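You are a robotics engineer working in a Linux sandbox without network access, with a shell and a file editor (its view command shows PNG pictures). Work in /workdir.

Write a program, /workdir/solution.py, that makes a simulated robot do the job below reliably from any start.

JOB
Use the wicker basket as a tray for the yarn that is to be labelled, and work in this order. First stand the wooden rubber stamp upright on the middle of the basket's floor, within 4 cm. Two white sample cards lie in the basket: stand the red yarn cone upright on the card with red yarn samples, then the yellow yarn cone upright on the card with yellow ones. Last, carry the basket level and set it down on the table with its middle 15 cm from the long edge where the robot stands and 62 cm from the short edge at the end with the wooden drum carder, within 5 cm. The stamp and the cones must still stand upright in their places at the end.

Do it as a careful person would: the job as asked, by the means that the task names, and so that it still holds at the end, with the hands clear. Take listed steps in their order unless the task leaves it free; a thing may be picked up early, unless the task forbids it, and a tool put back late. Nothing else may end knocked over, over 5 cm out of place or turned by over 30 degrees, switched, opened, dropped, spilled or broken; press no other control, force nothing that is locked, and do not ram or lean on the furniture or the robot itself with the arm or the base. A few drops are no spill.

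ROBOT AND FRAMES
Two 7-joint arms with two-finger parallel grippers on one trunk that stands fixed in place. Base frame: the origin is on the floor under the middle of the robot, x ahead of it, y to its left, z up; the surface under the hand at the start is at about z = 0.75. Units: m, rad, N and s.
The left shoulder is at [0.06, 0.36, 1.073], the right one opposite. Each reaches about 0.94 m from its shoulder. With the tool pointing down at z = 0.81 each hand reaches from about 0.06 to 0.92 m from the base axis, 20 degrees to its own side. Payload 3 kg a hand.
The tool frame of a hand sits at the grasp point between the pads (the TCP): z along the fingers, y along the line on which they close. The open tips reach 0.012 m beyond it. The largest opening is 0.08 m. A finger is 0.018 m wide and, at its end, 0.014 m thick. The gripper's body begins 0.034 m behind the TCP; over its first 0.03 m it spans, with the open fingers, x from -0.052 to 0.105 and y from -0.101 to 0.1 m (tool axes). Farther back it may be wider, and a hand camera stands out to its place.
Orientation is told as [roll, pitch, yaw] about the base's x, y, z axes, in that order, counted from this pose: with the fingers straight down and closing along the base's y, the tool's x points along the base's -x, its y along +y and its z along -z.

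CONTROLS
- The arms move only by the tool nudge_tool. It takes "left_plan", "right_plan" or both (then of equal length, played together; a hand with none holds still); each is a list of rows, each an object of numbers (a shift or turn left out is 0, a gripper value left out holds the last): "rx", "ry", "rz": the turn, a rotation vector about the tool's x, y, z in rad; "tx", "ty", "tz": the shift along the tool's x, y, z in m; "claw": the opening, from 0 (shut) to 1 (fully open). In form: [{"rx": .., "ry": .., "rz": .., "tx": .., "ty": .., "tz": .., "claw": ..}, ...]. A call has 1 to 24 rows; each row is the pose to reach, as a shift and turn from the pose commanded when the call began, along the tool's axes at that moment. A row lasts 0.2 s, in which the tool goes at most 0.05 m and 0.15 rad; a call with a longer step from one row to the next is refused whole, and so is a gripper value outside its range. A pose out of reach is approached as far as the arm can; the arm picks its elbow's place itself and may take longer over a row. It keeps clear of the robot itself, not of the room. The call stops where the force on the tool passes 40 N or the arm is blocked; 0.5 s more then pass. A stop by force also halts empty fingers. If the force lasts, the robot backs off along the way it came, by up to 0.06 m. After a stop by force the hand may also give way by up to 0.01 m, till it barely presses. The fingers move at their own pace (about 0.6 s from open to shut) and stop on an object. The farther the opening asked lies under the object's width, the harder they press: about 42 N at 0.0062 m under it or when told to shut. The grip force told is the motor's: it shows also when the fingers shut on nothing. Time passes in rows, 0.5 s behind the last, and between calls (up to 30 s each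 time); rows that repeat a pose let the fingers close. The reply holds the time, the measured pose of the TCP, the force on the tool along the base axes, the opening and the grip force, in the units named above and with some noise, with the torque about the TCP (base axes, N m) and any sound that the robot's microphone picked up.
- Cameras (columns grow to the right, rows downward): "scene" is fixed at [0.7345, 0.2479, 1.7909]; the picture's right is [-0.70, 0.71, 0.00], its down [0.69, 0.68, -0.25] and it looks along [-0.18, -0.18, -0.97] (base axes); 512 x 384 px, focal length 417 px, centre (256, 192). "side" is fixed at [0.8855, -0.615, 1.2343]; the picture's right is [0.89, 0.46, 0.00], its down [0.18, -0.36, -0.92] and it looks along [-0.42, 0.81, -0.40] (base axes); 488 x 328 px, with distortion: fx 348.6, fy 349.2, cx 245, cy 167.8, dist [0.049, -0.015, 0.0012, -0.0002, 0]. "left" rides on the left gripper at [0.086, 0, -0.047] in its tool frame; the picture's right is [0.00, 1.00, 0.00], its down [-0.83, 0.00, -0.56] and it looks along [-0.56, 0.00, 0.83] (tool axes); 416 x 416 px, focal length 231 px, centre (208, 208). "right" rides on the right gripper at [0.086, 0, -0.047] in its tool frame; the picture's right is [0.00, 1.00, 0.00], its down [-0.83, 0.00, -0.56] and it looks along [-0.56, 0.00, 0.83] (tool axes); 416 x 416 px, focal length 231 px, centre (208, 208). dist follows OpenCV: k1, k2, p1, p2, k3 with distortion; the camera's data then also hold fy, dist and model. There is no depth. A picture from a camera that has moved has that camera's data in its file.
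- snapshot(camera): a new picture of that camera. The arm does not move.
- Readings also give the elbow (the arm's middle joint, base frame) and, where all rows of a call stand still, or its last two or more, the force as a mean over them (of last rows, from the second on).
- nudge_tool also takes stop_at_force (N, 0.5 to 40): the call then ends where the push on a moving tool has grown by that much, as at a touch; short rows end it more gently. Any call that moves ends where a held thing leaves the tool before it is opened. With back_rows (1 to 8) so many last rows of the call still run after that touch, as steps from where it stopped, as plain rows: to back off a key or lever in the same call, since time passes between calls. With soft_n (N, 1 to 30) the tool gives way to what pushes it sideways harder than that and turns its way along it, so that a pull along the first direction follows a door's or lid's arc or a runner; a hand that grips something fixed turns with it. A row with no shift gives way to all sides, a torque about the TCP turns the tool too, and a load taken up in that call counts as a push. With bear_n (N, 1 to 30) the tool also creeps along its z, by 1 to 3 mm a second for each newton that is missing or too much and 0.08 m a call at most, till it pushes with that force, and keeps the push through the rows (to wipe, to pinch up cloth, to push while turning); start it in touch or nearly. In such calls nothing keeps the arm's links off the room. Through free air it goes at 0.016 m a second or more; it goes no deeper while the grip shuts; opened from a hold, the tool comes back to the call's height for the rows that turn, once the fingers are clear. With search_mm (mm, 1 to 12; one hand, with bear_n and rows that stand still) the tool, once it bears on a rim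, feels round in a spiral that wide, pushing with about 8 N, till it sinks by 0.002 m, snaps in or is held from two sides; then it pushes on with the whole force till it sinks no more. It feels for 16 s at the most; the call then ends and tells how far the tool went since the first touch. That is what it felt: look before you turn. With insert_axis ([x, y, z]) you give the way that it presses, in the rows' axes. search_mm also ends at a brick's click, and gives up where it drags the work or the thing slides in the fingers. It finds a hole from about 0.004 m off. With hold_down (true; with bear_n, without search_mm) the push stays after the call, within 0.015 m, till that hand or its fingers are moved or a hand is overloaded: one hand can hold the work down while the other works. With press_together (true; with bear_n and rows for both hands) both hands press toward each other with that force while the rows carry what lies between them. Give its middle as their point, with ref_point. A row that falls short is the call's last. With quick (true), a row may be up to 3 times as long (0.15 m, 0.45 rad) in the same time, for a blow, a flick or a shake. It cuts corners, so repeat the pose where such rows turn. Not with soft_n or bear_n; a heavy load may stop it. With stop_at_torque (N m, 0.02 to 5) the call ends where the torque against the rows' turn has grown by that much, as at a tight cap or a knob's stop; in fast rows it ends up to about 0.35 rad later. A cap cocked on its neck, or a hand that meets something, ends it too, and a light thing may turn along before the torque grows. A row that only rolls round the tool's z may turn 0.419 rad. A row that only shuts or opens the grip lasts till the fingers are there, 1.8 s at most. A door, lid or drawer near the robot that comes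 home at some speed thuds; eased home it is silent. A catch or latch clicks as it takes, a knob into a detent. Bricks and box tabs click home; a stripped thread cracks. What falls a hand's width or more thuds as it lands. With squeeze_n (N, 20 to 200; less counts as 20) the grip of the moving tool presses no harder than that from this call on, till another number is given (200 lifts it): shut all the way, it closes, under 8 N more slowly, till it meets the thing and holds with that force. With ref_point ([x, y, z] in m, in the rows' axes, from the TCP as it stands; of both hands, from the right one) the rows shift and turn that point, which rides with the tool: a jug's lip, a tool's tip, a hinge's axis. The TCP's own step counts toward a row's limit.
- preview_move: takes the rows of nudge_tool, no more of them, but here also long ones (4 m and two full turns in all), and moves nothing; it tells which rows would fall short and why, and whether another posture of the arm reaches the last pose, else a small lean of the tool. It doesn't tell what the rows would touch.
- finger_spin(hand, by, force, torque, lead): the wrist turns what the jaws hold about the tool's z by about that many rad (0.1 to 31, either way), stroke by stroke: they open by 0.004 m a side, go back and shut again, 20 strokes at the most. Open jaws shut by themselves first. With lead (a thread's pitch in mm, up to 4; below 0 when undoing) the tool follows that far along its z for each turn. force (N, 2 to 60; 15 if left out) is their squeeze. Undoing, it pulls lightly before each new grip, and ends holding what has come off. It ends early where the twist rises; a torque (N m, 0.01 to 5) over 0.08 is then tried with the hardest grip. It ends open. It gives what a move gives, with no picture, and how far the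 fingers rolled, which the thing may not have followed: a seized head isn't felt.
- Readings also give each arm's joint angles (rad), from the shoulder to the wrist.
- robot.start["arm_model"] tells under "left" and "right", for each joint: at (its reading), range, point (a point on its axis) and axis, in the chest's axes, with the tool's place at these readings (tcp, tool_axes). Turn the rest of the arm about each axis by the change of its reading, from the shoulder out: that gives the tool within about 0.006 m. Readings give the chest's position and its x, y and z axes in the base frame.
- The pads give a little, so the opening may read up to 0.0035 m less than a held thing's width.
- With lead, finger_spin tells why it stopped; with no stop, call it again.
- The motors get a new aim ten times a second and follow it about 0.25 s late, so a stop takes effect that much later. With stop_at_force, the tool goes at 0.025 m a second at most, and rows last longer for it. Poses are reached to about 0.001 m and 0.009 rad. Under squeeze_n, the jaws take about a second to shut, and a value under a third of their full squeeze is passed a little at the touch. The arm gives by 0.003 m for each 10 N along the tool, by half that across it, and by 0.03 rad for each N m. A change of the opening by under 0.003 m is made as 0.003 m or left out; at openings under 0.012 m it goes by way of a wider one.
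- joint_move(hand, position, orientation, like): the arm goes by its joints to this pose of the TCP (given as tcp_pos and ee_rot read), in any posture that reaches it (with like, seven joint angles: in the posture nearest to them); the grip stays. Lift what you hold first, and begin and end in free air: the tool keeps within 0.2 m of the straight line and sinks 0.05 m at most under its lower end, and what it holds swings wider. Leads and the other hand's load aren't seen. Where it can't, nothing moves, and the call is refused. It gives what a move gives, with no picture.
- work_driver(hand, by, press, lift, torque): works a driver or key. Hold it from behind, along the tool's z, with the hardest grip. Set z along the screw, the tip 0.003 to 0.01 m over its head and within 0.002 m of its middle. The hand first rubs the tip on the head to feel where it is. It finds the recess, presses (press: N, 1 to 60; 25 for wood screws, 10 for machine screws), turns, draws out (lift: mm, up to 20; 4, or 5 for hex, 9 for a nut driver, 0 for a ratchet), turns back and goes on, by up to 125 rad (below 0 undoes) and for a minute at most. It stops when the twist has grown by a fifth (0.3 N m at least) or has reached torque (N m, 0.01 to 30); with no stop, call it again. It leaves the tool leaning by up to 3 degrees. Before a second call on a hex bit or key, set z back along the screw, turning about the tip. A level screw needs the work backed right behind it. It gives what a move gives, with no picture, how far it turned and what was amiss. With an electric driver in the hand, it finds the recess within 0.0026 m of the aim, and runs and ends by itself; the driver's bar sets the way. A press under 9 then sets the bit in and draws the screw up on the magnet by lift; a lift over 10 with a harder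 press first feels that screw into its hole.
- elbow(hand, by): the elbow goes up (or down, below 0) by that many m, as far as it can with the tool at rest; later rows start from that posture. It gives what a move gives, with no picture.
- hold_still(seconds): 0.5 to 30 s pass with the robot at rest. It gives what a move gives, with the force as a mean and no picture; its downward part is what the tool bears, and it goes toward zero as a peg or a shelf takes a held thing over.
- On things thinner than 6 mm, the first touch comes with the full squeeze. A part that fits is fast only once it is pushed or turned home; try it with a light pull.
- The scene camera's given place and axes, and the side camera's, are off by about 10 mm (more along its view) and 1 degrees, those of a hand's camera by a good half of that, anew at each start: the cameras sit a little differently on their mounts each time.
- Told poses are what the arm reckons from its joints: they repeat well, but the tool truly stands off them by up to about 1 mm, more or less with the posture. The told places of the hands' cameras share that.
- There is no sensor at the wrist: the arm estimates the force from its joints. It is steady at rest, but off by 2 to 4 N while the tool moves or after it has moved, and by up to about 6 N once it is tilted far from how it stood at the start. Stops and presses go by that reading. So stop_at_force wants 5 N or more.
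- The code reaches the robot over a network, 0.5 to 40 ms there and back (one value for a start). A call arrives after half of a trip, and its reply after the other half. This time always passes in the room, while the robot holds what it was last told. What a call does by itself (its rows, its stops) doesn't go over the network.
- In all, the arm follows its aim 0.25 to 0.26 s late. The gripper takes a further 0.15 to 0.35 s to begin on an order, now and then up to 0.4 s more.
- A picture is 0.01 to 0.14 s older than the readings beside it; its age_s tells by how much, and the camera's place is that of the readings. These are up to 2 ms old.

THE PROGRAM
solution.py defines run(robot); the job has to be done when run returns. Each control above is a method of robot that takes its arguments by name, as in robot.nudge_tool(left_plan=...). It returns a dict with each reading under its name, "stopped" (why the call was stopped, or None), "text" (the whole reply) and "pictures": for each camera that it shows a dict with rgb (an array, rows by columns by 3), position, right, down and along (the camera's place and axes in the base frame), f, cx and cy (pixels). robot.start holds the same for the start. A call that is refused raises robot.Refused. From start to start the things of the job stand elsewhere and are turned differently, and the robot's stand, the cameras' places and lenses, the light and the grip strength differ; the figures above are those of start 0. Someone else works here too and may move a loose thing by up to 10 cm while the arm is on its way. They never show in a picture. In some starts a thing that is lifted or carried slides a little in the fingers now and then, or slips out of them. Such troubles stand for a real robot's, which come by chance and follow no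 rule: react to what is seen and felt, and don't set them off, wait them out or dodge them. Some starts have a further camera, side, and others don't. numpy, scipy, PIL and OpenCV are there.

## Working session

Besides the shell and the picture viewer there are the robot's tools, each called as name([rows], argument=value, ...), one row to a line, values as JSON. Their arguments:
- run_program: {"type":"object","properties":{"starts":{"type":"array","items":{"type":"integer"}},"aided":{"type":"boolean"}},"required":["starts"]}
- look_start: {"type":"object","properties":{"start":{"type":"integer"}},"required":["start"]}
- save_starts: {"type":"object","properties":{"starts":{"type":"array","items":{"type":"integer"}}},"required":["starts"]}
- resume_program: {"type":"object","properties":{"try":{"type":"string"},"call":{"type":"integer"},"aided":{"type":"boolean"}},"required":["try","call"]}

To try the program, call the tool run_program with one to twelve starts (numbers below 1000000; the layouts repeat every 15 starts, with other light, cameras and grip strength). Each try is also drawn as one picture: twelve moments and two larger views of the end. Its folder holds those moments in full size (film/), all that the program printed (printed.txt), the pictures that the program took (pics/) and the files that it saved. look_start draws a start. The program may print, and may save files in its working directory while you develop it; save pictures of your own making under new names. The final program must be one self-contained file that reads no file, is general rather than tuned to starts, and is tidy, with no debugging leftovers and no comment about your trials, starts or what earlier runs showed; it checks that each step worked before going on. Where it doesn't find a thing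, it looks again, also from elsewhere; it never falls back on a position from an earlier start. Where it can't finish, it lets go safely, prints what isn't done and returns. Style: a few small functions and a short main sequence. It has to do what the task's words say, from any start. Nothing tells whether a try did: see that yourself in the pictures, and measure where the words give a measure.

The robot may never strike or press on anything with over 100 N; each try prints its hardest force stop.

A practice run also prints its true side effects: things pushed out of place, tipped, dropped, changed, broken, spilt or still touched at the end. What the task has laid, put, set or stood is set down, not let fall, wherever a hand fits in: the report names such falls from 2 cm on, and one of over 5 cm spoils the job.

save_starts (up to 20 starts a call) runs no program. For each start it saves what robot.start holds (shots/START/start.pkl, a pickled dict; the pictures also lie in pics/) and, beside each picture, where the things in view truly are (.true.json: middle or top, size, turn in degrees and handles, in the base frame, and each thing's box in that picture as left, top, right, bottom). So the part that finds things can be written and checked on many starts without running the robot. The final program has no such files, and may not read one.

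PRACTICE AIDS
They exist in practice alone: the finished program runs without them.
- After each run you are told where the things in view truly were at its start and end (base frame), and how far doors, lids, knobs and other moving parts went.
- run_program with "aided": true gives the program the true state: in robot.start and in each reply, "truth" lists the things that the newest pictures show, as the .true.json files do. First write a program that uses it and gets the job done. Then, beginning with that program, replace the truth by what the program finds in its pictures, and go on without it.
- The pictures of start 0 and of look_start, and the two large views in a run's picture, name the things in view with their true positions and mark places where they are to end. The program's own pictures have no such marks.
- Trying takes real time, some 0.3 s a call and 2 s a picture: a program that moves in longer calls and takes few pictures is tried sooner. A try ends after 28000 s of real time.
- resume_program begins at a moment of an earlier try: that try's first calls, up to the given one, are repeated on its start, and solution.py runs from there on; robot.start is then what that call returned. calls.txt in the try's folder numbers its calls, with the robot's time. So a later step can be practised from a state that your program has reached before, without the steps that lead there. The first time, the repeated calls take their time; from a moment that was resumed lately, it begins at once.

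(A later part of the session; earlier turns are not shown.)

run_program(starts=[2,4,5,6,7,8,9,11,12,13,14,15], aided=true)

```text
start 2: the program ran to its end; ended at 153 s after 134 calls; force stops 0; side effects: none; picture: runs/009_start2/film.png
truly, at the start (base frame, m): rubber stamp middle [0.699, -0.354, 0.789], turned -105.0 degrees; wicker basket middle [0.718, 0.304, 0.815], turned -85.0 degrees; red yarn cone middle [0.739, -0.111, 0.825], turned 49.0 degrees; red yarn sample card middle [0.726, 0.209, 0.759], turned -175.0 degrees; yellow yarn cone middle [0.589, -0.231, 0.825], turned -62.0 degrees; yellow yarn sample card middle [0.71, 0.399, 0.759], turned -175.0 degrees; pine table front strip top [0.67, 0.05, 0.75], turned -90.0 degrees
truly, at the end (base frame, m): rubber stamp middle [0.719, 0.303, 0.797], turned -64.0 degrees; wicker basket middle [0.718, 0.304, 0.815], turned -85.0 degrees; red yarn cone middle [0.727, 0.21, 0.833], turned 58.0 degrees; red yarn sample card middle [0.726, 0.209, 0.759], turned -175.0 degrees; yellow yarn cone middle [0.639, -0.029, 0.825], turned -49.0 degrees; yellow yarn sample card middle [0.71, 0.399, 0.759], turned -175.0 degrees; pine table front strip top [0.67, 0.05, 0.75], turned -90.0 degrees
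truly, parts that move: warp beam turns from 0 (shut) to -14 (open) degrees: -0 at the start, -0 to -0 on the way, -0 at the end; warp beam wing nut turns from 0 (shut) to 180 (open) degrees: 0 at the start, 0 to 0 on the way, 0 at the end; row counter reset key slides from 0 (shut) to 2 (open) mm: -0 at the start, -0 to -0 on the way, -0 at the end; row counter count key slides from 0 (shut) to 2 (open) mm: -0 at the start, -0 to -0 on the way, -0 at the end

start 4: the program ran to its end; ended at 128 s after 116 calls; force stops 0; side effects: spare cone tipped; spare cone was dropped, not set down; picture: runs/009_start4/film.png
truly, at the start (base frame, m): rubber stamp middle [0.769, -0.217, 0.789], turned -97.0 degrees; wicker basket middle [0.696, 0.285, 0.815], turned 87.0 degrees; red yarn cone middle [0.809, -0.061, 0.825], turned 110.0 degrees; red yarn sample card middle [0.702, 0.38, 0.759], turned -3.0 degrees; yellow yarn cone middle [0.677, -0.089, 0.825], turned 20.0 degrees; yellow yarn sample card middle [0.69, 0.19, 0.759], turned -3.0 degrees; pine table front strip top [0.72, 0.1, 0.75], turned -90.0 degrees
truly, at the end (base frame, m): rubber stamp middle [0.696, 0.284, 0.797], turned -128.0 degrees; wicker basket middle [0.696, 0.286, 0.815], turned 87.0 degrees; red yarn cone middle [0.703, 0.381, 0.833], turned -180.0 degrees; red yarn sample card middle [0.702, 0.381, 0.759], turned -4.0 degrees; yellow yarn cone middle [0.625, 0.372, 0.786], turned 12.0 degrees; yellow yarn sample card middle [0.69, 0.19, 0.759], turned -3.0 degrees; pine table front strip top [0.72, 0.1, 0.75], turned -90.0 degrees
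truly, parts that move: warp beam turns from 0 (shut) to -14 (open) degrees: -0 at the start, -0 to -0 on the way, -0 at the end; warp beam wing nut turns from 0 (shut) to 180 (open) degrees: 0 at the start, 0 to 0 on the way, 0 at the end; row counter count key slides from 0 (shut) to 2 (open) mm: -0 at the start, -0 to -0 on the way, -0 at the end; row counter reset key slides from 0 (shut) to 2 (open) mm: -0 at the start, -0 to -0 on the way, -0 at the end

start 5: the program ran to its end; ended at 104 s after 95 calls; force stops 0; side effects: spare cone tipped; spare cone was dropped, not set down; picture: runs/009_start5/film.png
truly, at the start (base frame, m): rubber stamp middle [0.71, -0.282, 0.789], turned 106.0 degrees; wicker basket middle [0.693, 0.109, 0.815], turned 100.0 degrees; red yarn cone middle [0.742, -0.167, 0.825], turned -83.0 degrees; red yarn sample card middle [0.676, 0.203, 0.759], turned 10.0 degrees; yellow yarn cone middle [0.618, -0.194, 0.825], turned 84.0 degrees; yellow yarn sample card middle [0.71, 0.015, 0.759], turned 10.0 degrees; pine table front strip top [0.67, 0.05, 0.75], turned -90.0 degrees
truly, at the end (base frame, m): rubber stamp middle [0.692, 0.108, 0.797], turned 154.0 degrees; wicker basket middle [0.693, 0.109, 0.815], turned 100.0 degrees; red yarn cone middle [0.677, 0.201, 0.833], turned -67.0 degrees; red yarn sample card middle [0.676, 0.203, 0.759], turned 10.0 degrees; yellow yarn cone middle [0.725, -0.178, 0.778], turned 3.0 degrees; yellow yarn sample card middle [0.71, 0.015, 0.759], turned 10.0 degrees; pine table front strip top [0.67, 0.05, 0.75], turned -90.0 degrees
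truly, parts that move: warp beam turns from 0 (shut) to -14 (open) degrees: -0 at the start, -0 to -0 on the way, -0 at the end; warp beam wing nut turns from 0 (shut) to 180 (open) degrees: 0 at the start, 0 to 0 on the way, 0 at the end; row counter count key slides from 0 (shut) to 2 (open) mm: -0 at the start, -0 to -0 on the way, -0 at the end

start 6: the program ran to its end; ended at 96 s after 95 calls; force stops 0; side effects: spare cone tipped; spare cone was dropped, not set down; picture: runs/009_start6/film.png
truly, at the start (base frame, m): rubber stamp middle [0.647, -0.157, 0.789], turned 147.0 degrees; wicker basket middle [0.602, 0.307, 0.815], turned 87.0 degrees; red yarn cone middle [0.735, -0.011, 0.825], turned -157.0 degrees; red yarn sample card middle [0.606, 0.402, 0.759], turned -3.0 degrees; yellow yarn cone middle [0.616, -0.036, 0.825], turned -135.0 degrees; yellow yarn sample card middle [0.598, 0.212, 0.759], turned -3.0 degrees; pine table front strip top [0.62, 0.15, 0.75], turned -90.0 degrees; wide shed stick middle [0.795, -0.235, 0.754], turned -90.0 degrees; sanding block middle [0.89, -0.17, 0.765], turned -86.0 degrees
truly, at the end (base frame, m): rubber stamp middle [0.602, 0.307, 0.797], turned 132.0 degrees; wicker basket middle [0.602, 0.307, 0.815], turned 87.0 degrees; red yarn cone middle [0.606, 0.403, 0.833], turned -64.0 degrees; red yarn sample card middle [0.606, 0.402, 0.759], turned -3.0 degrees; yellow yarn cone middle [0.628, 0.017, 0.778], turned 151.0 degrees; yellow yarn sample card middle [0.598, 0.212, 0.759], turned -3.0 degrees; pine table front strip top [0.62, 0.15, 0.75], turned -90.0 degrees; wide shed stick middle [0.795, -0.235, 0.754], turned -90.0 degrees; sanding block middle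 [0.89, -0.17, 0.765], turned -86.0 degrees
truly, parts that move: warp beam turns from 0 (shut) to -14 (open) degrees: -0 at the start, -0 to -0 on the way, -0 at the end; warp beam wing nut turns from 0 (shut) to 180 (open) degrees: 0 at the start, 0 to 0 on the way, 0 at the end

start 7: the program ran to its end; ended at 129 s after 116 calls; force stops 0; side effects: spare cone tipped; spare cone was dropped, not set down; picture: runs/009_start7/film.png
truly, at the start (base frame, m): rubber stamp middle [0.711, -0.134, 0.789], turned 134.0 degrees; wicker basket middle [0.636, 0.3, 0.815], turned -94.0 degrees; red yarn cone middle [0.734, -0.033, 0.825], turned -115.0 degrees; red yarn sample card middle [0.629, 0.205, 0.759], turned 176.0 degrees; yellow yarn cone middle [0.598, -0.006, 0.825], turned 41.0 degrees; yellow yarn sample card middle [0.643, 0.395, 0.759], turned 176.0 degrees; wide shed stick middle [0.795, -0.285, 0.754], turned -90.0 degrees; sanding block middle [0.89, -0.22, 0.765], turned -86.0 degrees
truly, at the end (base frame, m): rubber stamp middle [0.636, 0.3, 0.797], turned 115.0 degrees; wicker basket middle [0.636, 0.3, 0.815], turned -94.0 degrees; red yarn cone middle [0.63, 0.205, 0.833], turned -130.0 degrees; red yarn sample card middle [0.629, 0.205, 0.759], turned 176.0 degrees; yellow yarn cone middle [0.707, 0.216, 0.786], turned 150.0 degrees; yellow yarn sample card middle [0.643, 0.394, 0.759], turned 176.0 degrees; pine table front strip top [0.62, 0.1, 0.75], turned -90.0 degrees; wide shed stick middle [0.795, -0.285, 0.754], turned -90.0 degrees
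truly, parts that move: warp beam turns from 0 (shut) to -14 (open) degrees: -0 at the start, -0 to -0 on the way, -0 at the end; warp beam wing nut turns from 0 (shut) to 180 (open) degrees: 0 at the start, 0 to 0 on the way, 0 at the end; row counter reset key slides from 0 (shut) to 2 (open) mm: -0 at the start, -0 to -0 on the way, -0 at the end; row counter count key slides from 0 (shut) to 2 (open) mm: -0 at the start, -0 to -0 on the way, -0 at the end

start 8: the program ran to its end; ended at 103 s after 97 calls; force stops 0; side effects: spare cone was dropped, not set down; picture: runs/009_start8/film.png
truly, at the start (base frame, m): rubber stamp middle [0.587, -0.171, 0.789], turned -159.0 degrees; wicker basket middle [0.628, 0.457, 0.815], turned -88.0 degrees; red yarn cone middle [0.706, -0.055, 0.825], turned 13.0 degrees; red yarn sample card middle [0.631, 0.362, 0.759], turned -178.0 degrees; yellow yarn cone middle [0.551, -0.07, 0.825], turned -49.0 degrees; yellow yarn sample card middle [0.625, 0.552, 0.759], turned -178.0 degrees; pine table front strip top [0.62, 0.1, 0.75], turned -90.0 degrees
truly, at the end (base frame, m): rubber stamp middle [0.627, 0.458, 0.797], turned 21.0 degrees; wicker basket middle [0.628, 0.457, 0.815], turned -88.0 degrees; red yarn cone middle [0.631, 0.362, 0.833], turned -14.0 degrees; red yarn sample card middle [0.631, 0.362, 0.759], turned -178.0 degrees; yellow yarn cone middle [0.704, 0.484, 0.838], turned 1.0 degrees; yellow yarn sample card middle [0.625, 0.552, 0.759], turned -178.0 degrees; pine table front strip top [0.62, 0.1, 0.75], turned -90.0 degrees; wide shed stick middle [0.795, -0.285, 0.754], turned -90.0 degrees
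truly, parts that move: warp beam turns from 0 (shut) to -14 (open) degrees: -0 at the start, -0 to -0 on the way, -0 at the end; warp beam wing nut turns from 0 (shut) to 180 (open) degrees: 0 at the start, 0 to 0 on the way, 0 at the end; row counter count key slides from 0 (shut) to 2 (open) mm: -0 at the start, -0 to -0 on the way, -0 at the end

start 9: the program ran to its end; ended at 134 s after 116 calls; force stops 0; side effects: spare cone tipped; spare cone was dropped, not set down; picture: runs/009_start9/film.png
truly, at the start (base frame, m): rubber stamp middle [0.629, -0.253, 0.789], turned -34.0 degrees; wicker basket middle [0.69, 0.2, 0.815], turned -90.0 degrees; red yarn cone middle [0.776, -0.092, 0.825], turned 28.0 degrees; red yarn sample card middle [0.69, 0.105, 0.759], turned 180.0 degrees; yellow yarn cone middle [0.586, -0.09, 0.825], turned 83.0 degrees; yellow yarn sample card middle [0.69, 0.295, 0.759], turned 180.0 degrees; pine table front strip top [0.67, 0.05, 0.75], turned -90.0 degrees
truly, at the end (base frame, m): rubber stamp middle [0.69, 0.2, 0.797], turned 1.0 degrees; wicker basket middle [0.691, 0.2, 0.815], turned -90.0 degrees; red yarn cone middle [0.689, 0.106, 0.833], turned 54.0 degrees; red yarn sample card middle [0.691, 0.105, 0.759], turned -180.0 degrees; yellow yarn cone middle [0.761, 0.128, 0.786], turned 176.0 degrees; yellow yarn sample card middle [0.69, 0.295, 0.759], turned -180.0 degrees; pine table front strip top [0.67, 0.05, 0.75], turned -90.0 degrees
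truly, parts that move: warp beam turns from 0 (shut) to -14 (open) degrees: -0 at the start, -0 to -0 on the way, -0 at the end; warp beam wing nut turns from 0 (shut) to 180 (open) degrees: 0 at the start, 0 to 0 on the way, 0 at the end; row counter count key slides from 0 (shut) to 2 (open) mm: -0 at the start, -0 to -0 on the way, -0 at the end; row counter reset key slides from 0 (shut) to 2 (open) mm: -0 at the start, -0 to -0 on the way, -0 at the end

start 11: the program ran to its end; ended at 132 s after 116 calls; force stops 0; side effects: spare cone tipped; spare cone was dropped, not set down; picture: runs/009_start11/film.png
truly, at the start (base frame, m): rubber stamp middle [0.61, -0.332, 0.789], turned 87.0 degrees; wicker basket middle [0.679, 0.304, 0.815], turned 91.0 degrees; red yarn cone middle [0.735, -0.102, 0.825], turned -73.0 degrees; red yarn sample card middle [0.678, 0.399, 0.759], turned 1.0 degrees; yellow yarn cone middle [0.581, -0.19, 0.825], turned -155.0 degrees; yellow yarn sample card middle [0.68, 0.209, 0.759], turned 1.0 degrees; pine table front strip top [0.67, 0.05, 0.75], turned -90.0 degrees
truly, at the end (base frame, m): rubber stamp middle [0.678, 0.303, 0.797], turned -128.0 degrees; wicker basket middle [0.679, 0.304, 0.815], turned 91.0 degrees; red yarn cone middle [0.678, 0.399, 0.833], turned 15.0 degrees; red yarn sample card middle [0.678, 0.399, 0.759], turned 1.0 degrees; yellow yarn cone middle [0.658, 0.019, 0.778], turned 172.0 degrees; yellow yarn sample card middle [0.681, 0.209, 0.759], turned 1.0 degrees
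truly, parts that move: warp beam turns from 0 (shut) to -14 (open) degrees: -0 at the start, -0 to -0 on the way, -0 at the end; warp beam wing nut turns from 0 (shut) to 180 (open) degrees: 0 at the start, 0 to 0 on the way, 0 at the end; row counter count key slides from 0 (shut) to 2 (open) mm: -0 at the start, -0 to -0 on the way, -0 at the end

start 12: the program ran to its end; ended at 134 s after 116 calls; force stops 0; side effects: spare cone tipped; spare cone was dropped, not set down; picture: runs/009_start12/film.png
truly, at the start (base frame, m): rubber stamp middle [0.727, -0.18, 0.789], turned -4.0 degrees; wicker basket middle [0.656, 0.383, 0.815], turned 96.0 degrees; red yarn cone middle [0.759, 0.062, 0.825], turned -74.0 degrees; red yarn sample card middle [0.645, 0.477, 0.759], turned 6.0 degrees; yellow yarn cone middle [0.645, -0.012, 0.825], turned 31.0 degrees; yellow yarn sample card middle [0.667, 0.289, 0.759], turned 6.0 degrees; pine table front strip top [0.67, 0.1, 0.75], turned -90.0 degrees
truly, at the end (base frame, m): rubber stamp middle [0.653, 0.379, 0.797], turned 6.0 degrees; wicker basket middle [0.656, 0.383, 0.815], turned 96.0 degrees; red yarn cone middle [0.646, 0.477, 0.833], turned 10.0 degrees; red yarn sample card middle [0.645, 0.477, 0.759], turned 6.0 degrees; yellow yarn cone middle [0.667, 0.096, 0.778], turned -1.0 degrees; yellow yarn sample card middle [0.667, 0.289, 0.759], turned 6.0 degrees; pine table front strip top [0.67, 0.1, 0.75], turned -90.0 degrees; wide shed stick middle [0.845, -0.285, 0.754], turned -90.0 degrees
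truly, parts that move: warp beam turns from 0 (shut) to -14 (open) degrees: -0 at the start, -0 to -0 on the way, -0 at the end; row counter reset key slides from 0 (shut) to 2 (open) mm: -0 at the start, -0 to -0 on the way, -0 at the end; row counter count key slides from 0 (shut) to 2 (open) mm: -0 at the start, -0 to -0 on the way, -0 at the end; warp beam wing nut turns from 0 (shut) to 180 (open) degrees: 0 at the start, 0 to 0 on the way, 0 at the end

start 13: the program ran to its end; ended at 101 s after 97 calls; force stops 0; side effects: stamp tipped; spare cone was dropped, not set down; picture: runs/009_start13/film.png
truly, at the start (base frame, m): rubber stamp middle [0.601, -0.248, 0.789], turned 46.0 degrees; wicker basket middle [0.62, 0.251, 0.815], turned 98.0 degrees; red yarn cone middle [0.667, -0.076, 0.825], turned -68.0 degrees; red yarn sample card middle [0.607, 0.345, 0.759], turned 8.0 degrees; yellow yarn cone middle [0.552, -0.059, 0.825], turned -50.0 degrees; yellow yarn sample card middle [0.633, 0.157, 0.759], turned 8.0 degrees; pine table front strip top [0.62, 0.05, 0.75], turned -90.0 degrees
truly, at the end (base frame, m): rubber stamp middle [0.652, 0.221, 0.773], turned -112.0 degrees; wicker basket middle [0.62, 0.251, 0.815], turned 98.0 degrees; red yarn cone middle [0.607, 0.344, 0.833], turned -83.0 degrees; red yarn sample card middle [0.607, 0.345, 0.759], turned 8.0 degrees; yellow yarn cone middle [0.683, 0.261, 0.833], turned -10.0 degrees; yellow yarn sample card middle [0.633, 0.157, 0.759], turned 8.0 degrees; pine table front strip top [0.62, 0.05, 0.75], turned -90.0 degrees; wide shed stick middle [0.795, -0.335, 0.754], turned -90.0 degrees
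truly, parts that move: warp beam wing nut turns from 0 (shut) to 180 (open) degrees: 0 at the start, 0 to 0 on the way, 0 at the end; warp beam turns from 0 (shut) to -14 (open) degrees: -0 at the start, -0 to -0 on the way, -0 at the end; row counter reset key slides from 0 (shut) to 2 (open) mm: -0 at the start, -0 to -0 on the way, -0 at the end; row counter count key slides from 0 (shut) to 2 (open) mm: -0 at the start, -0 to -0 on the way, -0 at the end

start 14: the program ran to its end; ended at 134 s after 116 calls; force stops 0; side effects: spare cone tipped; spare cone was dropped, not set down; picture: runs/009_start14/film.png
truly, at the start (base frame, m): rubber stamp middle [0.689, -0.245, 0.789], turned -142.0 degrees; wicker basket middle [0.686, 0.289, 0.815], turned -94.0 degrees; red yarn cone middle [0.733, 0.0, 0.825], turned -22.0 degrees; red yarn sample card middle [0.68, 0.194, 0.759], turned 176.0 degrees; yellow yarn cone middle [0.623, -0.15, 0.825], turned -74.0 degrees; yellow yarn sample card middle [0.692, 0.384, 0.759], turned 176.0 degrees; pine table front strip top [0.67, 0.1, 0.75], turned -90.0 degrees; wide shed stick middle [0.845, -0.285, 0.754], turned -90.0 degrees
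truly, at the end (base frame, m): rubber stamp middle [0.671, 0.28, 0.797], turned 77.0 degrees; wicker basket middle [0.686, 0.289, 0.815], turned -94.0 degrees; red yarn cone middle [0.679, 0.195, 0.833], turned -148.0 degrees; red yarn sample card middle [0.68, 0.195, 0.759], turned 176.0 degrees; yellow yarn cone middle [0.726, 0.387, 0.788], turned -8.0 degrees; yellow yarn sample card middle [0.689, 0.386, 0.759], turned 174.0 degrees; pine table front strip top [0.67, 0.1, 0.75], turned -90.0 degrees; wide shed stick middle [0.845, -0.285, 0.754], turned -90.0 degrees
truly, parts that move: warp beam turns from 0 (shut) to -14 (open) degrees: -0 at the start, -0 to -0 on the way, -0 at the end; warp beam wing nut turns from 0 (shut) to 180 (open) degrees: 0 at the start, 0 to 0 on the way, 0 at the end; row counter reset key slides from 0 (shut) to 2 (open) mm: -0 at the start, -0 to -0 on the way, -0 at the end; row counter count key slides from 0 (shut) to 2 (open) mm: -0 at the start, -0 to -0 on the way, -0 at the end

start 15: the program ran to its end; ended at 154 s after 133 calls; force stops 0; side effects: spare cone tipped; spare cone was dropped, not set down; picture: runs/009_start15/film.png
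truly, at the start (base frame, m): rubber stamp middle [0.732, -0.18, 0.789], turned 39.0 degrees; wicker basket middle [0.69, 0.3, 0.815], turned -90.0 degrees; red yarn cone middle [0.762, -0.071, 0.825], turned -86.0 degrees; red yarn sample card middle [0.69, 0.205, 0.759], turned 180.0 degrees; yellow yarn cone middle [0.606, -0.095, 0.825], turned 97.0 degrees; yellow yarn sample card middle [0.69, 0.395, 0.759], turned 180.0 degrees; pine table front strip top [0.67, 0.15, 0.75], turned -90.0 degrees
truly, at the end (base frame, m): rubber stamp middle [0.7, 0.286, 0.797], turned 80.0 degrees; wicker basket middle [0.69, 0.3, 0.815], turned -90.0 degrees; red yarn cone middle [0.69, 0.206, 0.833], turned -108.0 degrees; red yarn sample card middle [0.69, 0.205, 0.759], turned 180.0 degrees; yellow yarn cone middle [0.764, 0.383, 0.786], turned 168.0 degrees; yellow yarn sample card middle [0.688, 0.393, 0.759], turned -179.0 degrees; pine table front strip top [0.67, 0.15, 0.75], turned -90.0 degrees; wide shed stick middle [0.845, -0.235, 0.754], turned -90.0 degrees
truly, parts that move: warp beam turns from 0 (shut) to -14 (open) degrees: -0 at the start, -0 to -0 on the way, -0 at the end; warp beam wing nut turns from 0 (shut) to 180 (open) degrees: 0 at the start, 0 to 0 on the way, 0 at the end; row counter reset key slides from 0 (shut) to 2 (open) mm: -0 at the start, -0 to -0 on the way, -0 at the end
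```

```bash
cd /workdir; for d in runs/009_*; do echo $d $(grep -E "LOST|MOVED|FALLEN" $d/out.txt | cut -c1-80) $(tail -n 3 $d/out.txt | awk '{print $2,$NF}'); done
```

```text
runs/009_start11 rubber 0 red 0 yellow 98
runs/009_start12 rubber 0 red 0 yellow 98
runs/009_start13 rubber 92 red 0 yellow 0
runs/009_start14 rubber 0 red 0 yellow 96
runs/009_start15 LOST rubber 0 red 0 yellow 98
runs/009_start2 LOST rubber 0 red 0 yellow 0
runs/009_start4 rubber 0 red 0 yellow 98
runs/009_start5 rubber 0 red 0 yellow 98
runs/009_start6 rubber 0 red 0 yellow 98
runs/009_start7 rubber 0 red 0 yellow 98
runs/009_start8 rubber 0 red 0 yellow 25
runs/009_start9 rubber 0 red 0 yellow 98
```

```bash
cd /workdir; cat > see.py <<'E'
import cv2, numpy as np
from scipy.optimize import least_squares
from scipy.spatial import cKDTree
from scipy.spatial.transform import Rotation
TABLE=0.75; FLOOR=0.758
TIP_END=np.array([0.009,0.04,0.012]); TIP_IN=np.array([-0.009,0.04,0.012])
CAM_AT=np.array([0.086,0,-0.047]); CAM_AXES=np.array([[0,1,0],[-0.828,0,-0.561],[-0.561,0,0.828]])

def fingertips(views):
    bright=np.max([v['rgb'].max(axis=2) for v in views],axis=0)
    out=[]
    dark=(bright[245:350]<130).astype(np.uint8)
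    dark=cv2.morphologyEx(dark,cv2.MORPH_OPEN,np.ones((7,7),np.uint8))
    for side,cols in ((-1,slice(70,170)),(1,slice(246,346))):
        n,lab,st,_=cv2.connectedComponentsWithStats(dark[:,cols])
        x,y,w,h,_=st[1+st[1:,4].argmax()]
        out.append((cols.start+(x+w if side<0 else x),245+y))
    return out
def mount_error(views):
    (ul,vl),(ur,vr)=fingertips(views); v=views[0]
    inner,end=(CAM_AXES@(p-CAM_AT) for p in (TIP_IN,TIP_END))
    depth=2*inner[0]*v['f']/(ur-ul); dz=inner[2]-depth
    return np.array([-((ul+ur)/2-v['cx'])/v['f']*depth, end[1]-((vl+vr)/2-v['cy'])/v['f']*(end[2]-dz), dz])
def camera(p,err):
    K=np.array([[p['f'],0,p['cx']-0.5],[0,p['f'],p['cy']-0.5],[0,0,1]])
    R=np.array([p['right'],p['down'],p['along']])
    return K@np.c_[R,-R@p['position']-err]
def plane(P,z): return np.c_[P[:,:2],P[:,2]*z+P[:,3]]
def texture(rgb):
    g=np.log(rgb.astype(np.float32)+12).mean(axis=2)
    return cv2.GaussianBlur(g,(0,0),0.7)-cv2.GaussianBlur(g,(0,0),2.5)
LEVELS=TABLE+np.arange(-0.012,0.19,0.003)
def cloud(views,err,dbg=None):
    T=[texture(v['rgb']) for v in views]; P=[camera(v,err) for v in views]
    blur=lambda a:cv2.GaussianBlur(a,(0,0),1.8)
    e0=blur(T[-1]**2)+1e-4; S=[]
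    for z in LEVELS:
        s=[]
        for t,p in zip(T[:-1],P):
            w=cv2.warpPerspective(t,plane(P[-1],z)@np.linalg.inv(plane(p,z)),t.shape[::-1])
            s.append(2*blur(w*T[-1])/(blur(w*w)+e0))
        S.append((sum(s)-np.min(s,0))/(len(s)-1))
    S=np.array(S); k=S.argmax(0).astype(np.uint8)
    agree=cv2.blur((np.abs(cv2.medianBlur(k,7).astype(int)-k)<3).astype(np.float32),(5,5))
    ok=(S.max(0)>0.55)&(agree>0.7)&(k<len(LEVELS)-1)
    if dbg is not None: dbg.append((LEVELS[k],ok))
    v,u=np.nonzero(ok); M=np.linalg.inv(P[-1][:,:3]); o=-M@P[-1][:,3]
    ray=np.c_[u,v,np.ones(len(u))]@M.T
    pts=o+ray*((LEVELS[k[v,u]]-o[2])/ray[:,2])[:,None]
    keep=ray[:,2]<-0.4
    return pts[keep],cv2.blur(views[-1]['rgb'],(3,3))[v,u][keep].astype(float)
def lathe(profile,step=0.003):
    out=[]
    for (r0,z0),(r1,z1) in zip(profile,profile[1:]):
        for t in np.linspace(0,1,int(np.hypot(r1-r0,z1-z0)/step)+1,endpoint=False):
            r=r0+(r1-r0)*t; a=np.linspace(0,2*np.pi,int(2*np.pi*r/step)+1,endpoint=False)
            out.append(np.c_[r*np.cos(a),r*np.sin(a),0*a+z0+(z1-z0)*t])
    return np.vstack(out)
def loops(rings,step=0.003):
    out=[]
    for a,b,c,z in rings:
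        ang=np.linspace(0,2*np.pi,200,endpoint=False)+0.01
        p=np.c_[np.sign(np.cos(ang))*(a-c)+c*np.cos(ang),np.sign(np.sin(ang))*(b-c)+c*np.sin(ang)]; p=np.vstack([p,p[:1]])
        s=np.r_[0,np.cumsum(np.linalg.norm(np.diff(p,axis=0),axis=1))]; t=np.arange(0,s[-1],step)
        out.append(np.c_[np.interp(t,s,p[:,0]),np.interp(t,s,p[:,1]),0*t+z])
    return np.vstack(out)
CONE=lathe([(0,0),(.029,0),(.029,.008),(.035,.02),(.0195,.128),(.013,.131),(.012,.15),(0,.15)])
STAMP=np.vstack([lathe([(.011,.024),(.008,.04),(.0085,.048),(.0145,.06),(.0135,.071),(.008,.077),(0,.078)]),
   loops([(.031,.016,.001,z) for z in np.arange(0,.024,.003)]+[(.031-d,.016-d,.001,z) for d in np.arange(0,.015,.003) for z in (0,.024)])])
E
cat > data.py <<'E'
import glob,pickle,os,numpy as np
from see import *
def scans(run):
    log=pickle.load(open(f'runs/{run}/log.pkl','rb')); T={}; cur={}; out=[]
    for tag,r in log:
        for t in r.get('truth',[]): T[t['name']]=t
        if tag in('start','move'): continue
        for c,p in r['pictures'].items():
            if c not in('left','right'): continue
            if cur.get(c,[None])[0]!=tag: cur[c]=[tag,[]]
            cur[c][1].append(p)
            if len(cur[c][1])==5 or tag=='corner': out.append(dict(run=run,tag=tag,cam=c,views=cur.pop(c)[1],truth=dict(T),state=r.get('state')))
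    return out
RUNS=sorted(os.path.basename(d) for d in glob.glob('runs/00[89]_*'))
if __name__=='__main__':
    os.makedirs('cache',exist_ok=True)
    for run in RUNS:
        S=scans(run); err={}
        for s in S:
            if s['tag']=='wide': err[s['cam']]=mount_error(s['views'])
        line=[]
        for s in S:
            s['err']=err[s['cam']]
            if len(s['views'])==5:
                s['dbg']=[]; s['pts'],s['rgb']=cloud(s['views'],s['err'],s['dbg'])
                if s['tag']=='wide':
                    z=s['pts'][:,2]; line.append((s['cam'],(s['err']*1000).round(1).tolist(),round((np.median(z[z<0.765])-0.75)*1000,1)))
        print(run,line,flush=True)
        pickle.dump(S,open(f'cache/{run}.pkl','wb'))
E
time python3 data.py
```

```text
008_start0 [('left', [-10.3, 2.8, 3.0], np.float64(3.0)), ('right', [2.7, 6.4, -2.7], np.float64(-3.0))]
008_start10 [('left', [0.2, 1.7, 1.3], np.float64(-6.0)), ('right', [-4.9, 1.6, -5.7], np.float64(9.0))]
008_start3 [('left', [3.7, -3.5, -11.0], np.float64(-6.0)), ('right', [2.3, -0.7, 4.5], np.float64(-3.0))]
009_start11 [('left', [3.5, 1.8, -4.5], np.float64(-3.0)), ('right', [-3.6, -1.6, 5.6], np.float64(3.0))]
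009_start12 [('left', [-1.9, 4.2, 13.5], np.float64(3.0)), ('right', [4.6, -0.2, 13.5], np.float64(0.0))]
009_start13 [('left', [-2.4, 3.6, 2.4], np.float64(-6.0)), ('right', [-0.2, -2.0, 1.3], np.float64(-9.0))]
009_start14 [('left', [2.9, -3.7, -7.7], np.float64(-9.0)), ('right', [-2.0, 2.8, 8.0], np.float64(-6.0))]
009_start15 [('left', [-1.7, -3.9, 3.0], np.float64(0.0)), ('right', [-0.9, -1.2, -0.3], np.float64(0.0))]
009_start2 [('left', [0.4, -1.2, 8.0], np.float64(0.0)), ('right', [-1.9, -8.2, 5.6], np.float64(0.0))]
009_start4 [('left', [-2.2, 5.9, 3.0], np.float64(-3.0)), ('right', [2.4, -3.6, 8.0], np.float64(-3.0))]
009_start5 [('left', [1.5, -0.6, 3.5], np.float64(-3.0)), ('right', [1.7, -1.4, 6.1], np.float64(0.0))]
009_start6 [('left', [3.4, 2.4, -0.9], np.float64(-3.0)), ('right', [1.3, -3.8, 0.8], np.float64(0.0))]
009_start7 [('left', [-3.3, 2.7, 6.1], np.float64(0.0)), ('right', [6.7, -3.7, -7.7], np.float64(0.0))]
009_start8 [('left', [2.3, 5.0, 4.5], np.float64(0.0)), ('right', [-0.2, -1.2, 7.5], np.float64(0.0))]
009_start9 [('left', [-1.5, -3.3, 3.5], np.float64(-3.0)), ('right', [-4.1, 0.7, 3.5], np.float64(0.0))]
real	1m23.337s
user	1m45.761s
sys	0m12.162s
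```

```bash
cd /workdir && ls && cat see.py && cat data.py && cat show.py
```

```text
aided1.py
aided2.py
aided3.py
base1.py
cache
data.py
lib0.py
pics
runs
see.py
shots
show.py
solution.py
start0
t_fing.py
t_list.py
t_mont.py
t_plan.py
t_stereo.py
v
import cv2, numpy as np
from scipy.optimize import least_squares
from scipy.spatial import cKDTree
from scipy.spatial.transform import Rotation
TABLE=0.75; FLOOR=0.758
TIP_END=np.array([0.009,0.04,0.012]); TIP_IN=np.array([-0.009,0.04,0.012])
CAM_AT=np.array([0.086,0,-0.047]); CAM_AXES=np.array([[0,1,0],[-0.828,0,-0.561],[-0.561,0,0.828]])

def fingertips(views):
    bright=np.max([v['rgb'].max(axis=2) for v in views],axis=0)
    out=[]
    dark=(bright[245:350]<130).astype(np.uint8)
    dark=cv2.morphologyEx(dark,cv2.MORPH_OPEN,np.ones((7,7),np.uint8))
    for side,cols in ((-1,slice(70,170)),(1,slice(246,346))):
        n,lab,st,_=cv2.connectedComponentsWithStats(dark[:,cols])
        x,y,w,h,_=st[1+st[1:,4].argmax()]
        out.append((cols.start+(x+w if side<0 else x),245+y))
    return out
def mount_error(views):
    (ul,vl),(ur,vr)=fingertips(views); v=views[0]
    inner,end=(CAM_AXES@(p-CAM_AT) for p in (TIP_IN,TIP_END))
    depth=2*inner[0]*v['f']/(ur-ul); dz=inner[2]-depth
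    return np.array([-((ul+ur)/2-v['cx'])/v['f']*depth, end[1]-((vl+vr)/2-v['cy'])/v['f']*(end[2]-dz), dz])
def camera(p,err):
    K=np.array([[p['f'],0,p['cx']-0.5],[0,p['f'],p['cy']-0.5],[0,0,1]])
    R=np.array([p['right'],p['down'],p['along']])
    return K@np.c_[R,-R@p['position']-err]
def plane(P,z): return np.c_[P[:,:2],P[:,2]*z+P[:,3]]
def texture(rgb):
    g=np.log(rgb.astype(np.float32)+12).mean(axis=2)
    return cv2.GaussianBlur(g,(0,0),0.7)-cv2.GaussianBlur(g,(0,0),2.5)
LEVELS=TABLE+np.arange(-0.012,0.19,0.003)
def cloud(views,err,dbg=None):
    T=[texture(v['rgb']) for v in views]; P=[camera(v,err) for v in views]
    blur=lambda a:cv2.GaussianBlur(a,(0,0),1.8)
    e0=blur(T[-1]**2)+1e-4; S=[]
    for z in LEVELS:
        s=[]
        for t,p in zip(T[:-1],P):
            w=cv2.warpPerspective(t,plane(P[-1],z)@np.linalg.inv(plane(p,z)),t.shape[::-1])
            s.append(2*blur(w*T[-1])/(blur(w*w)+e0))
        S.append((sum(s)-np.min(s,0))/(len(s)-1))
    S=np.array(S); k=S.argmax(0).astype(np.uint8)
    agree=cv2.blur((np.abs(cv2.medianBlur(k,7).astype(int)-k)<3).astype(np.float32),(5,5))
    ok=(S.max(0)>0.55)&(agree>0.7)&(k<len(LEVELS)-1)
    if dbg is not None: dbg.append((LEVELS[k],ok))
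    v,u=np.nonzero(ok); M=np.linalg.inv(P[-1][:,:3]); o=-M@P[-1][:,3]
    ray=np.c_[u,v,np.ones(len(u))]@M.T
    pts=o+ray*((LEVELS[k[v,u]]-o[2])/ray[:,2])[:,None]
    keep=ray[:,2]<-0.4
    return pts[keep],cv2.blur(views[-1]['rgb'],(3,3))[v,u][keep].astype(float)
def lathe(profile,step=0.003):
    out=[]
    for (r0,z0),(r1,z1) in zip(profile,profile[1:]):
        for t in np.linspace(0,1,int(np.hypot(r1-r0,z1-z0)/step)+1,endpoint=False):
            r=r0+(r1-r0)*t; a=np.linspace(0,2*np.pi,int(2*np.pi*r/step)+1,endpoint=False)
            out.append(np.c_[r*np.cos(a),r*np.sin(a),0*a+z0+(z1-z0)*t])
    return np.vstack(out)
def loops(rings,step=0.003):
    out=[]
    for a,b,c,z in rings:
        ang=np.linspace(0,2*np.pi,200,endpoint=False)+0.01
        p=np.c_[np.sign(np.cos(ang))*(a-c)+c*np.cos(ang),np.sign(np.sin(ang))*(b-c)+c*np.sin(ang)]; p=np.vstack([p,p[:1]])
        s=np.r_[0,np.cumsum(np.linalg.norm(np.diff(p,axis=0),axis=1))]; t=np.arange(0,s[-1],step)
        out.append(np.c_[np.interp(t,s,p[:,0]),np.interp(t,s,p[:,1]),0*t+z])
    return np.vstack(out)
CONE=lathe([(0,0),(.029,0),(.029,.008),(.035,.02),(.0195,.128),(.013,.131),(.012,.15),(0,.15)])
STAMP=np.vstack([lathe([(.011,.024),(.008,.04),(.0085,.048),(.0145,.06),(.0135,.071),(.008,.077),(0,.078)]),
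   loops([(.031,.016,.001,z) for z in np.arange(0,.024,.003)]+[(.031-d,.016-d,.001,z) for d in np.arange(0,.015,.003) for z in (0,.024)])])
import glob,pickle,os,numpy as np
from see import *
def scans(run):
    log=pickle.load(open(f'runs/{run}/log.pkl','rb')); T={}; cur={}; out=[]
    for tag,r in log:
        for t in r.get('truth',[]): T[t['name']]=t
        if tag in('start','move'): continue
        for c,p in r['pictures'].items():
            if c not in('left','right'): continue
            if cur.get(c,[None])[0]!=tag: cur[c]=[tag,[]]
            cur[c][1].append(p)
            if len(cur[c][1])==5 or tag=='corner': out.append(dict(run=run,tag=tag,cam=c,views=cur.pop(c)[1],truth=dict(T),state=r.get('state')))
    return out
RUNS=sorted(os.path.basename(d) for d in glob.glob('runs/00[89]_*'))
if __name__=='__main__':
    os.makedirs('cache',exist_ok=True)
    for run in RUNS:
        S=scans(run); err={}
        for s in S:
            if s['tag']=='wide': err[s['cam']]=mount_error(s['views'])
        line=[]
        for s in S:
            s['err']=err[s['cam']]
            if len(s['views'])==5:
                s['dbg']=[]; s['pts'],s['rgb']=cloud(s['views'],s['err'],s['dbg'])
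                if s['tag']=='wide':
                    z=s['pts'][:,2]; line.append((s['cam'],(s['err']*1000).round(1).tolist(),round((np.median(z[z<0.765])-0.75)*1000,1)))
        print(run,line,flush=True)
        pickle.dump(S,open(f'cache/{run}.pkl','wb'))
import pickle,sys,cv2,numpy as np
def pics(run):
    out=[]
    for tag,r in pickle.load(open(f'runs/{run}/log.pkl','rb')):
        if tag=='start': continue
        for c,p in r.get('pictures',{}).items(): out.append((tag,c,p,r))
    return out
def sheet(ims,out='v/a.png',cols=4,size=None):
    h=max(i.shape[0] for i in ims); w=max(i.shape[1] for i in ims)
    M=np.zeros(((len(ims)+cols-1)//cols*h,min(cols,len(ims))*w,3),np.uint8)
    for k,im in enumerate(ims): M[k//cols*h:k//cols*h+im.shape[0],k%cols*w:k%cols*w+im.shape[1]]=im
    if size: M=cv2.resize(M,None,fx=size,fy=size,interpolation=cv2.INTER_AREA)
    cv2.imwrite(out,M)
def lab(rgb,t):
    im=np.ascontiguousarray(rgb[:,:,::-1]).copy(); cv2.putText(im,t,(4,14),0,0.5,(0,255,0),1); return im
if __name__=='__main__':
    P=pics(sys.argv[1]); print([(i,t,c) for i,(t,c,_,_) in enumerate(P)])
    sel=[int(a) for a in sys.argv[2:]] or range(len(P))
    sheet([lab(P[i][2]['rgb'],f'{i} {P[i][0]} {P[i][1]}') for i in sel])
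```

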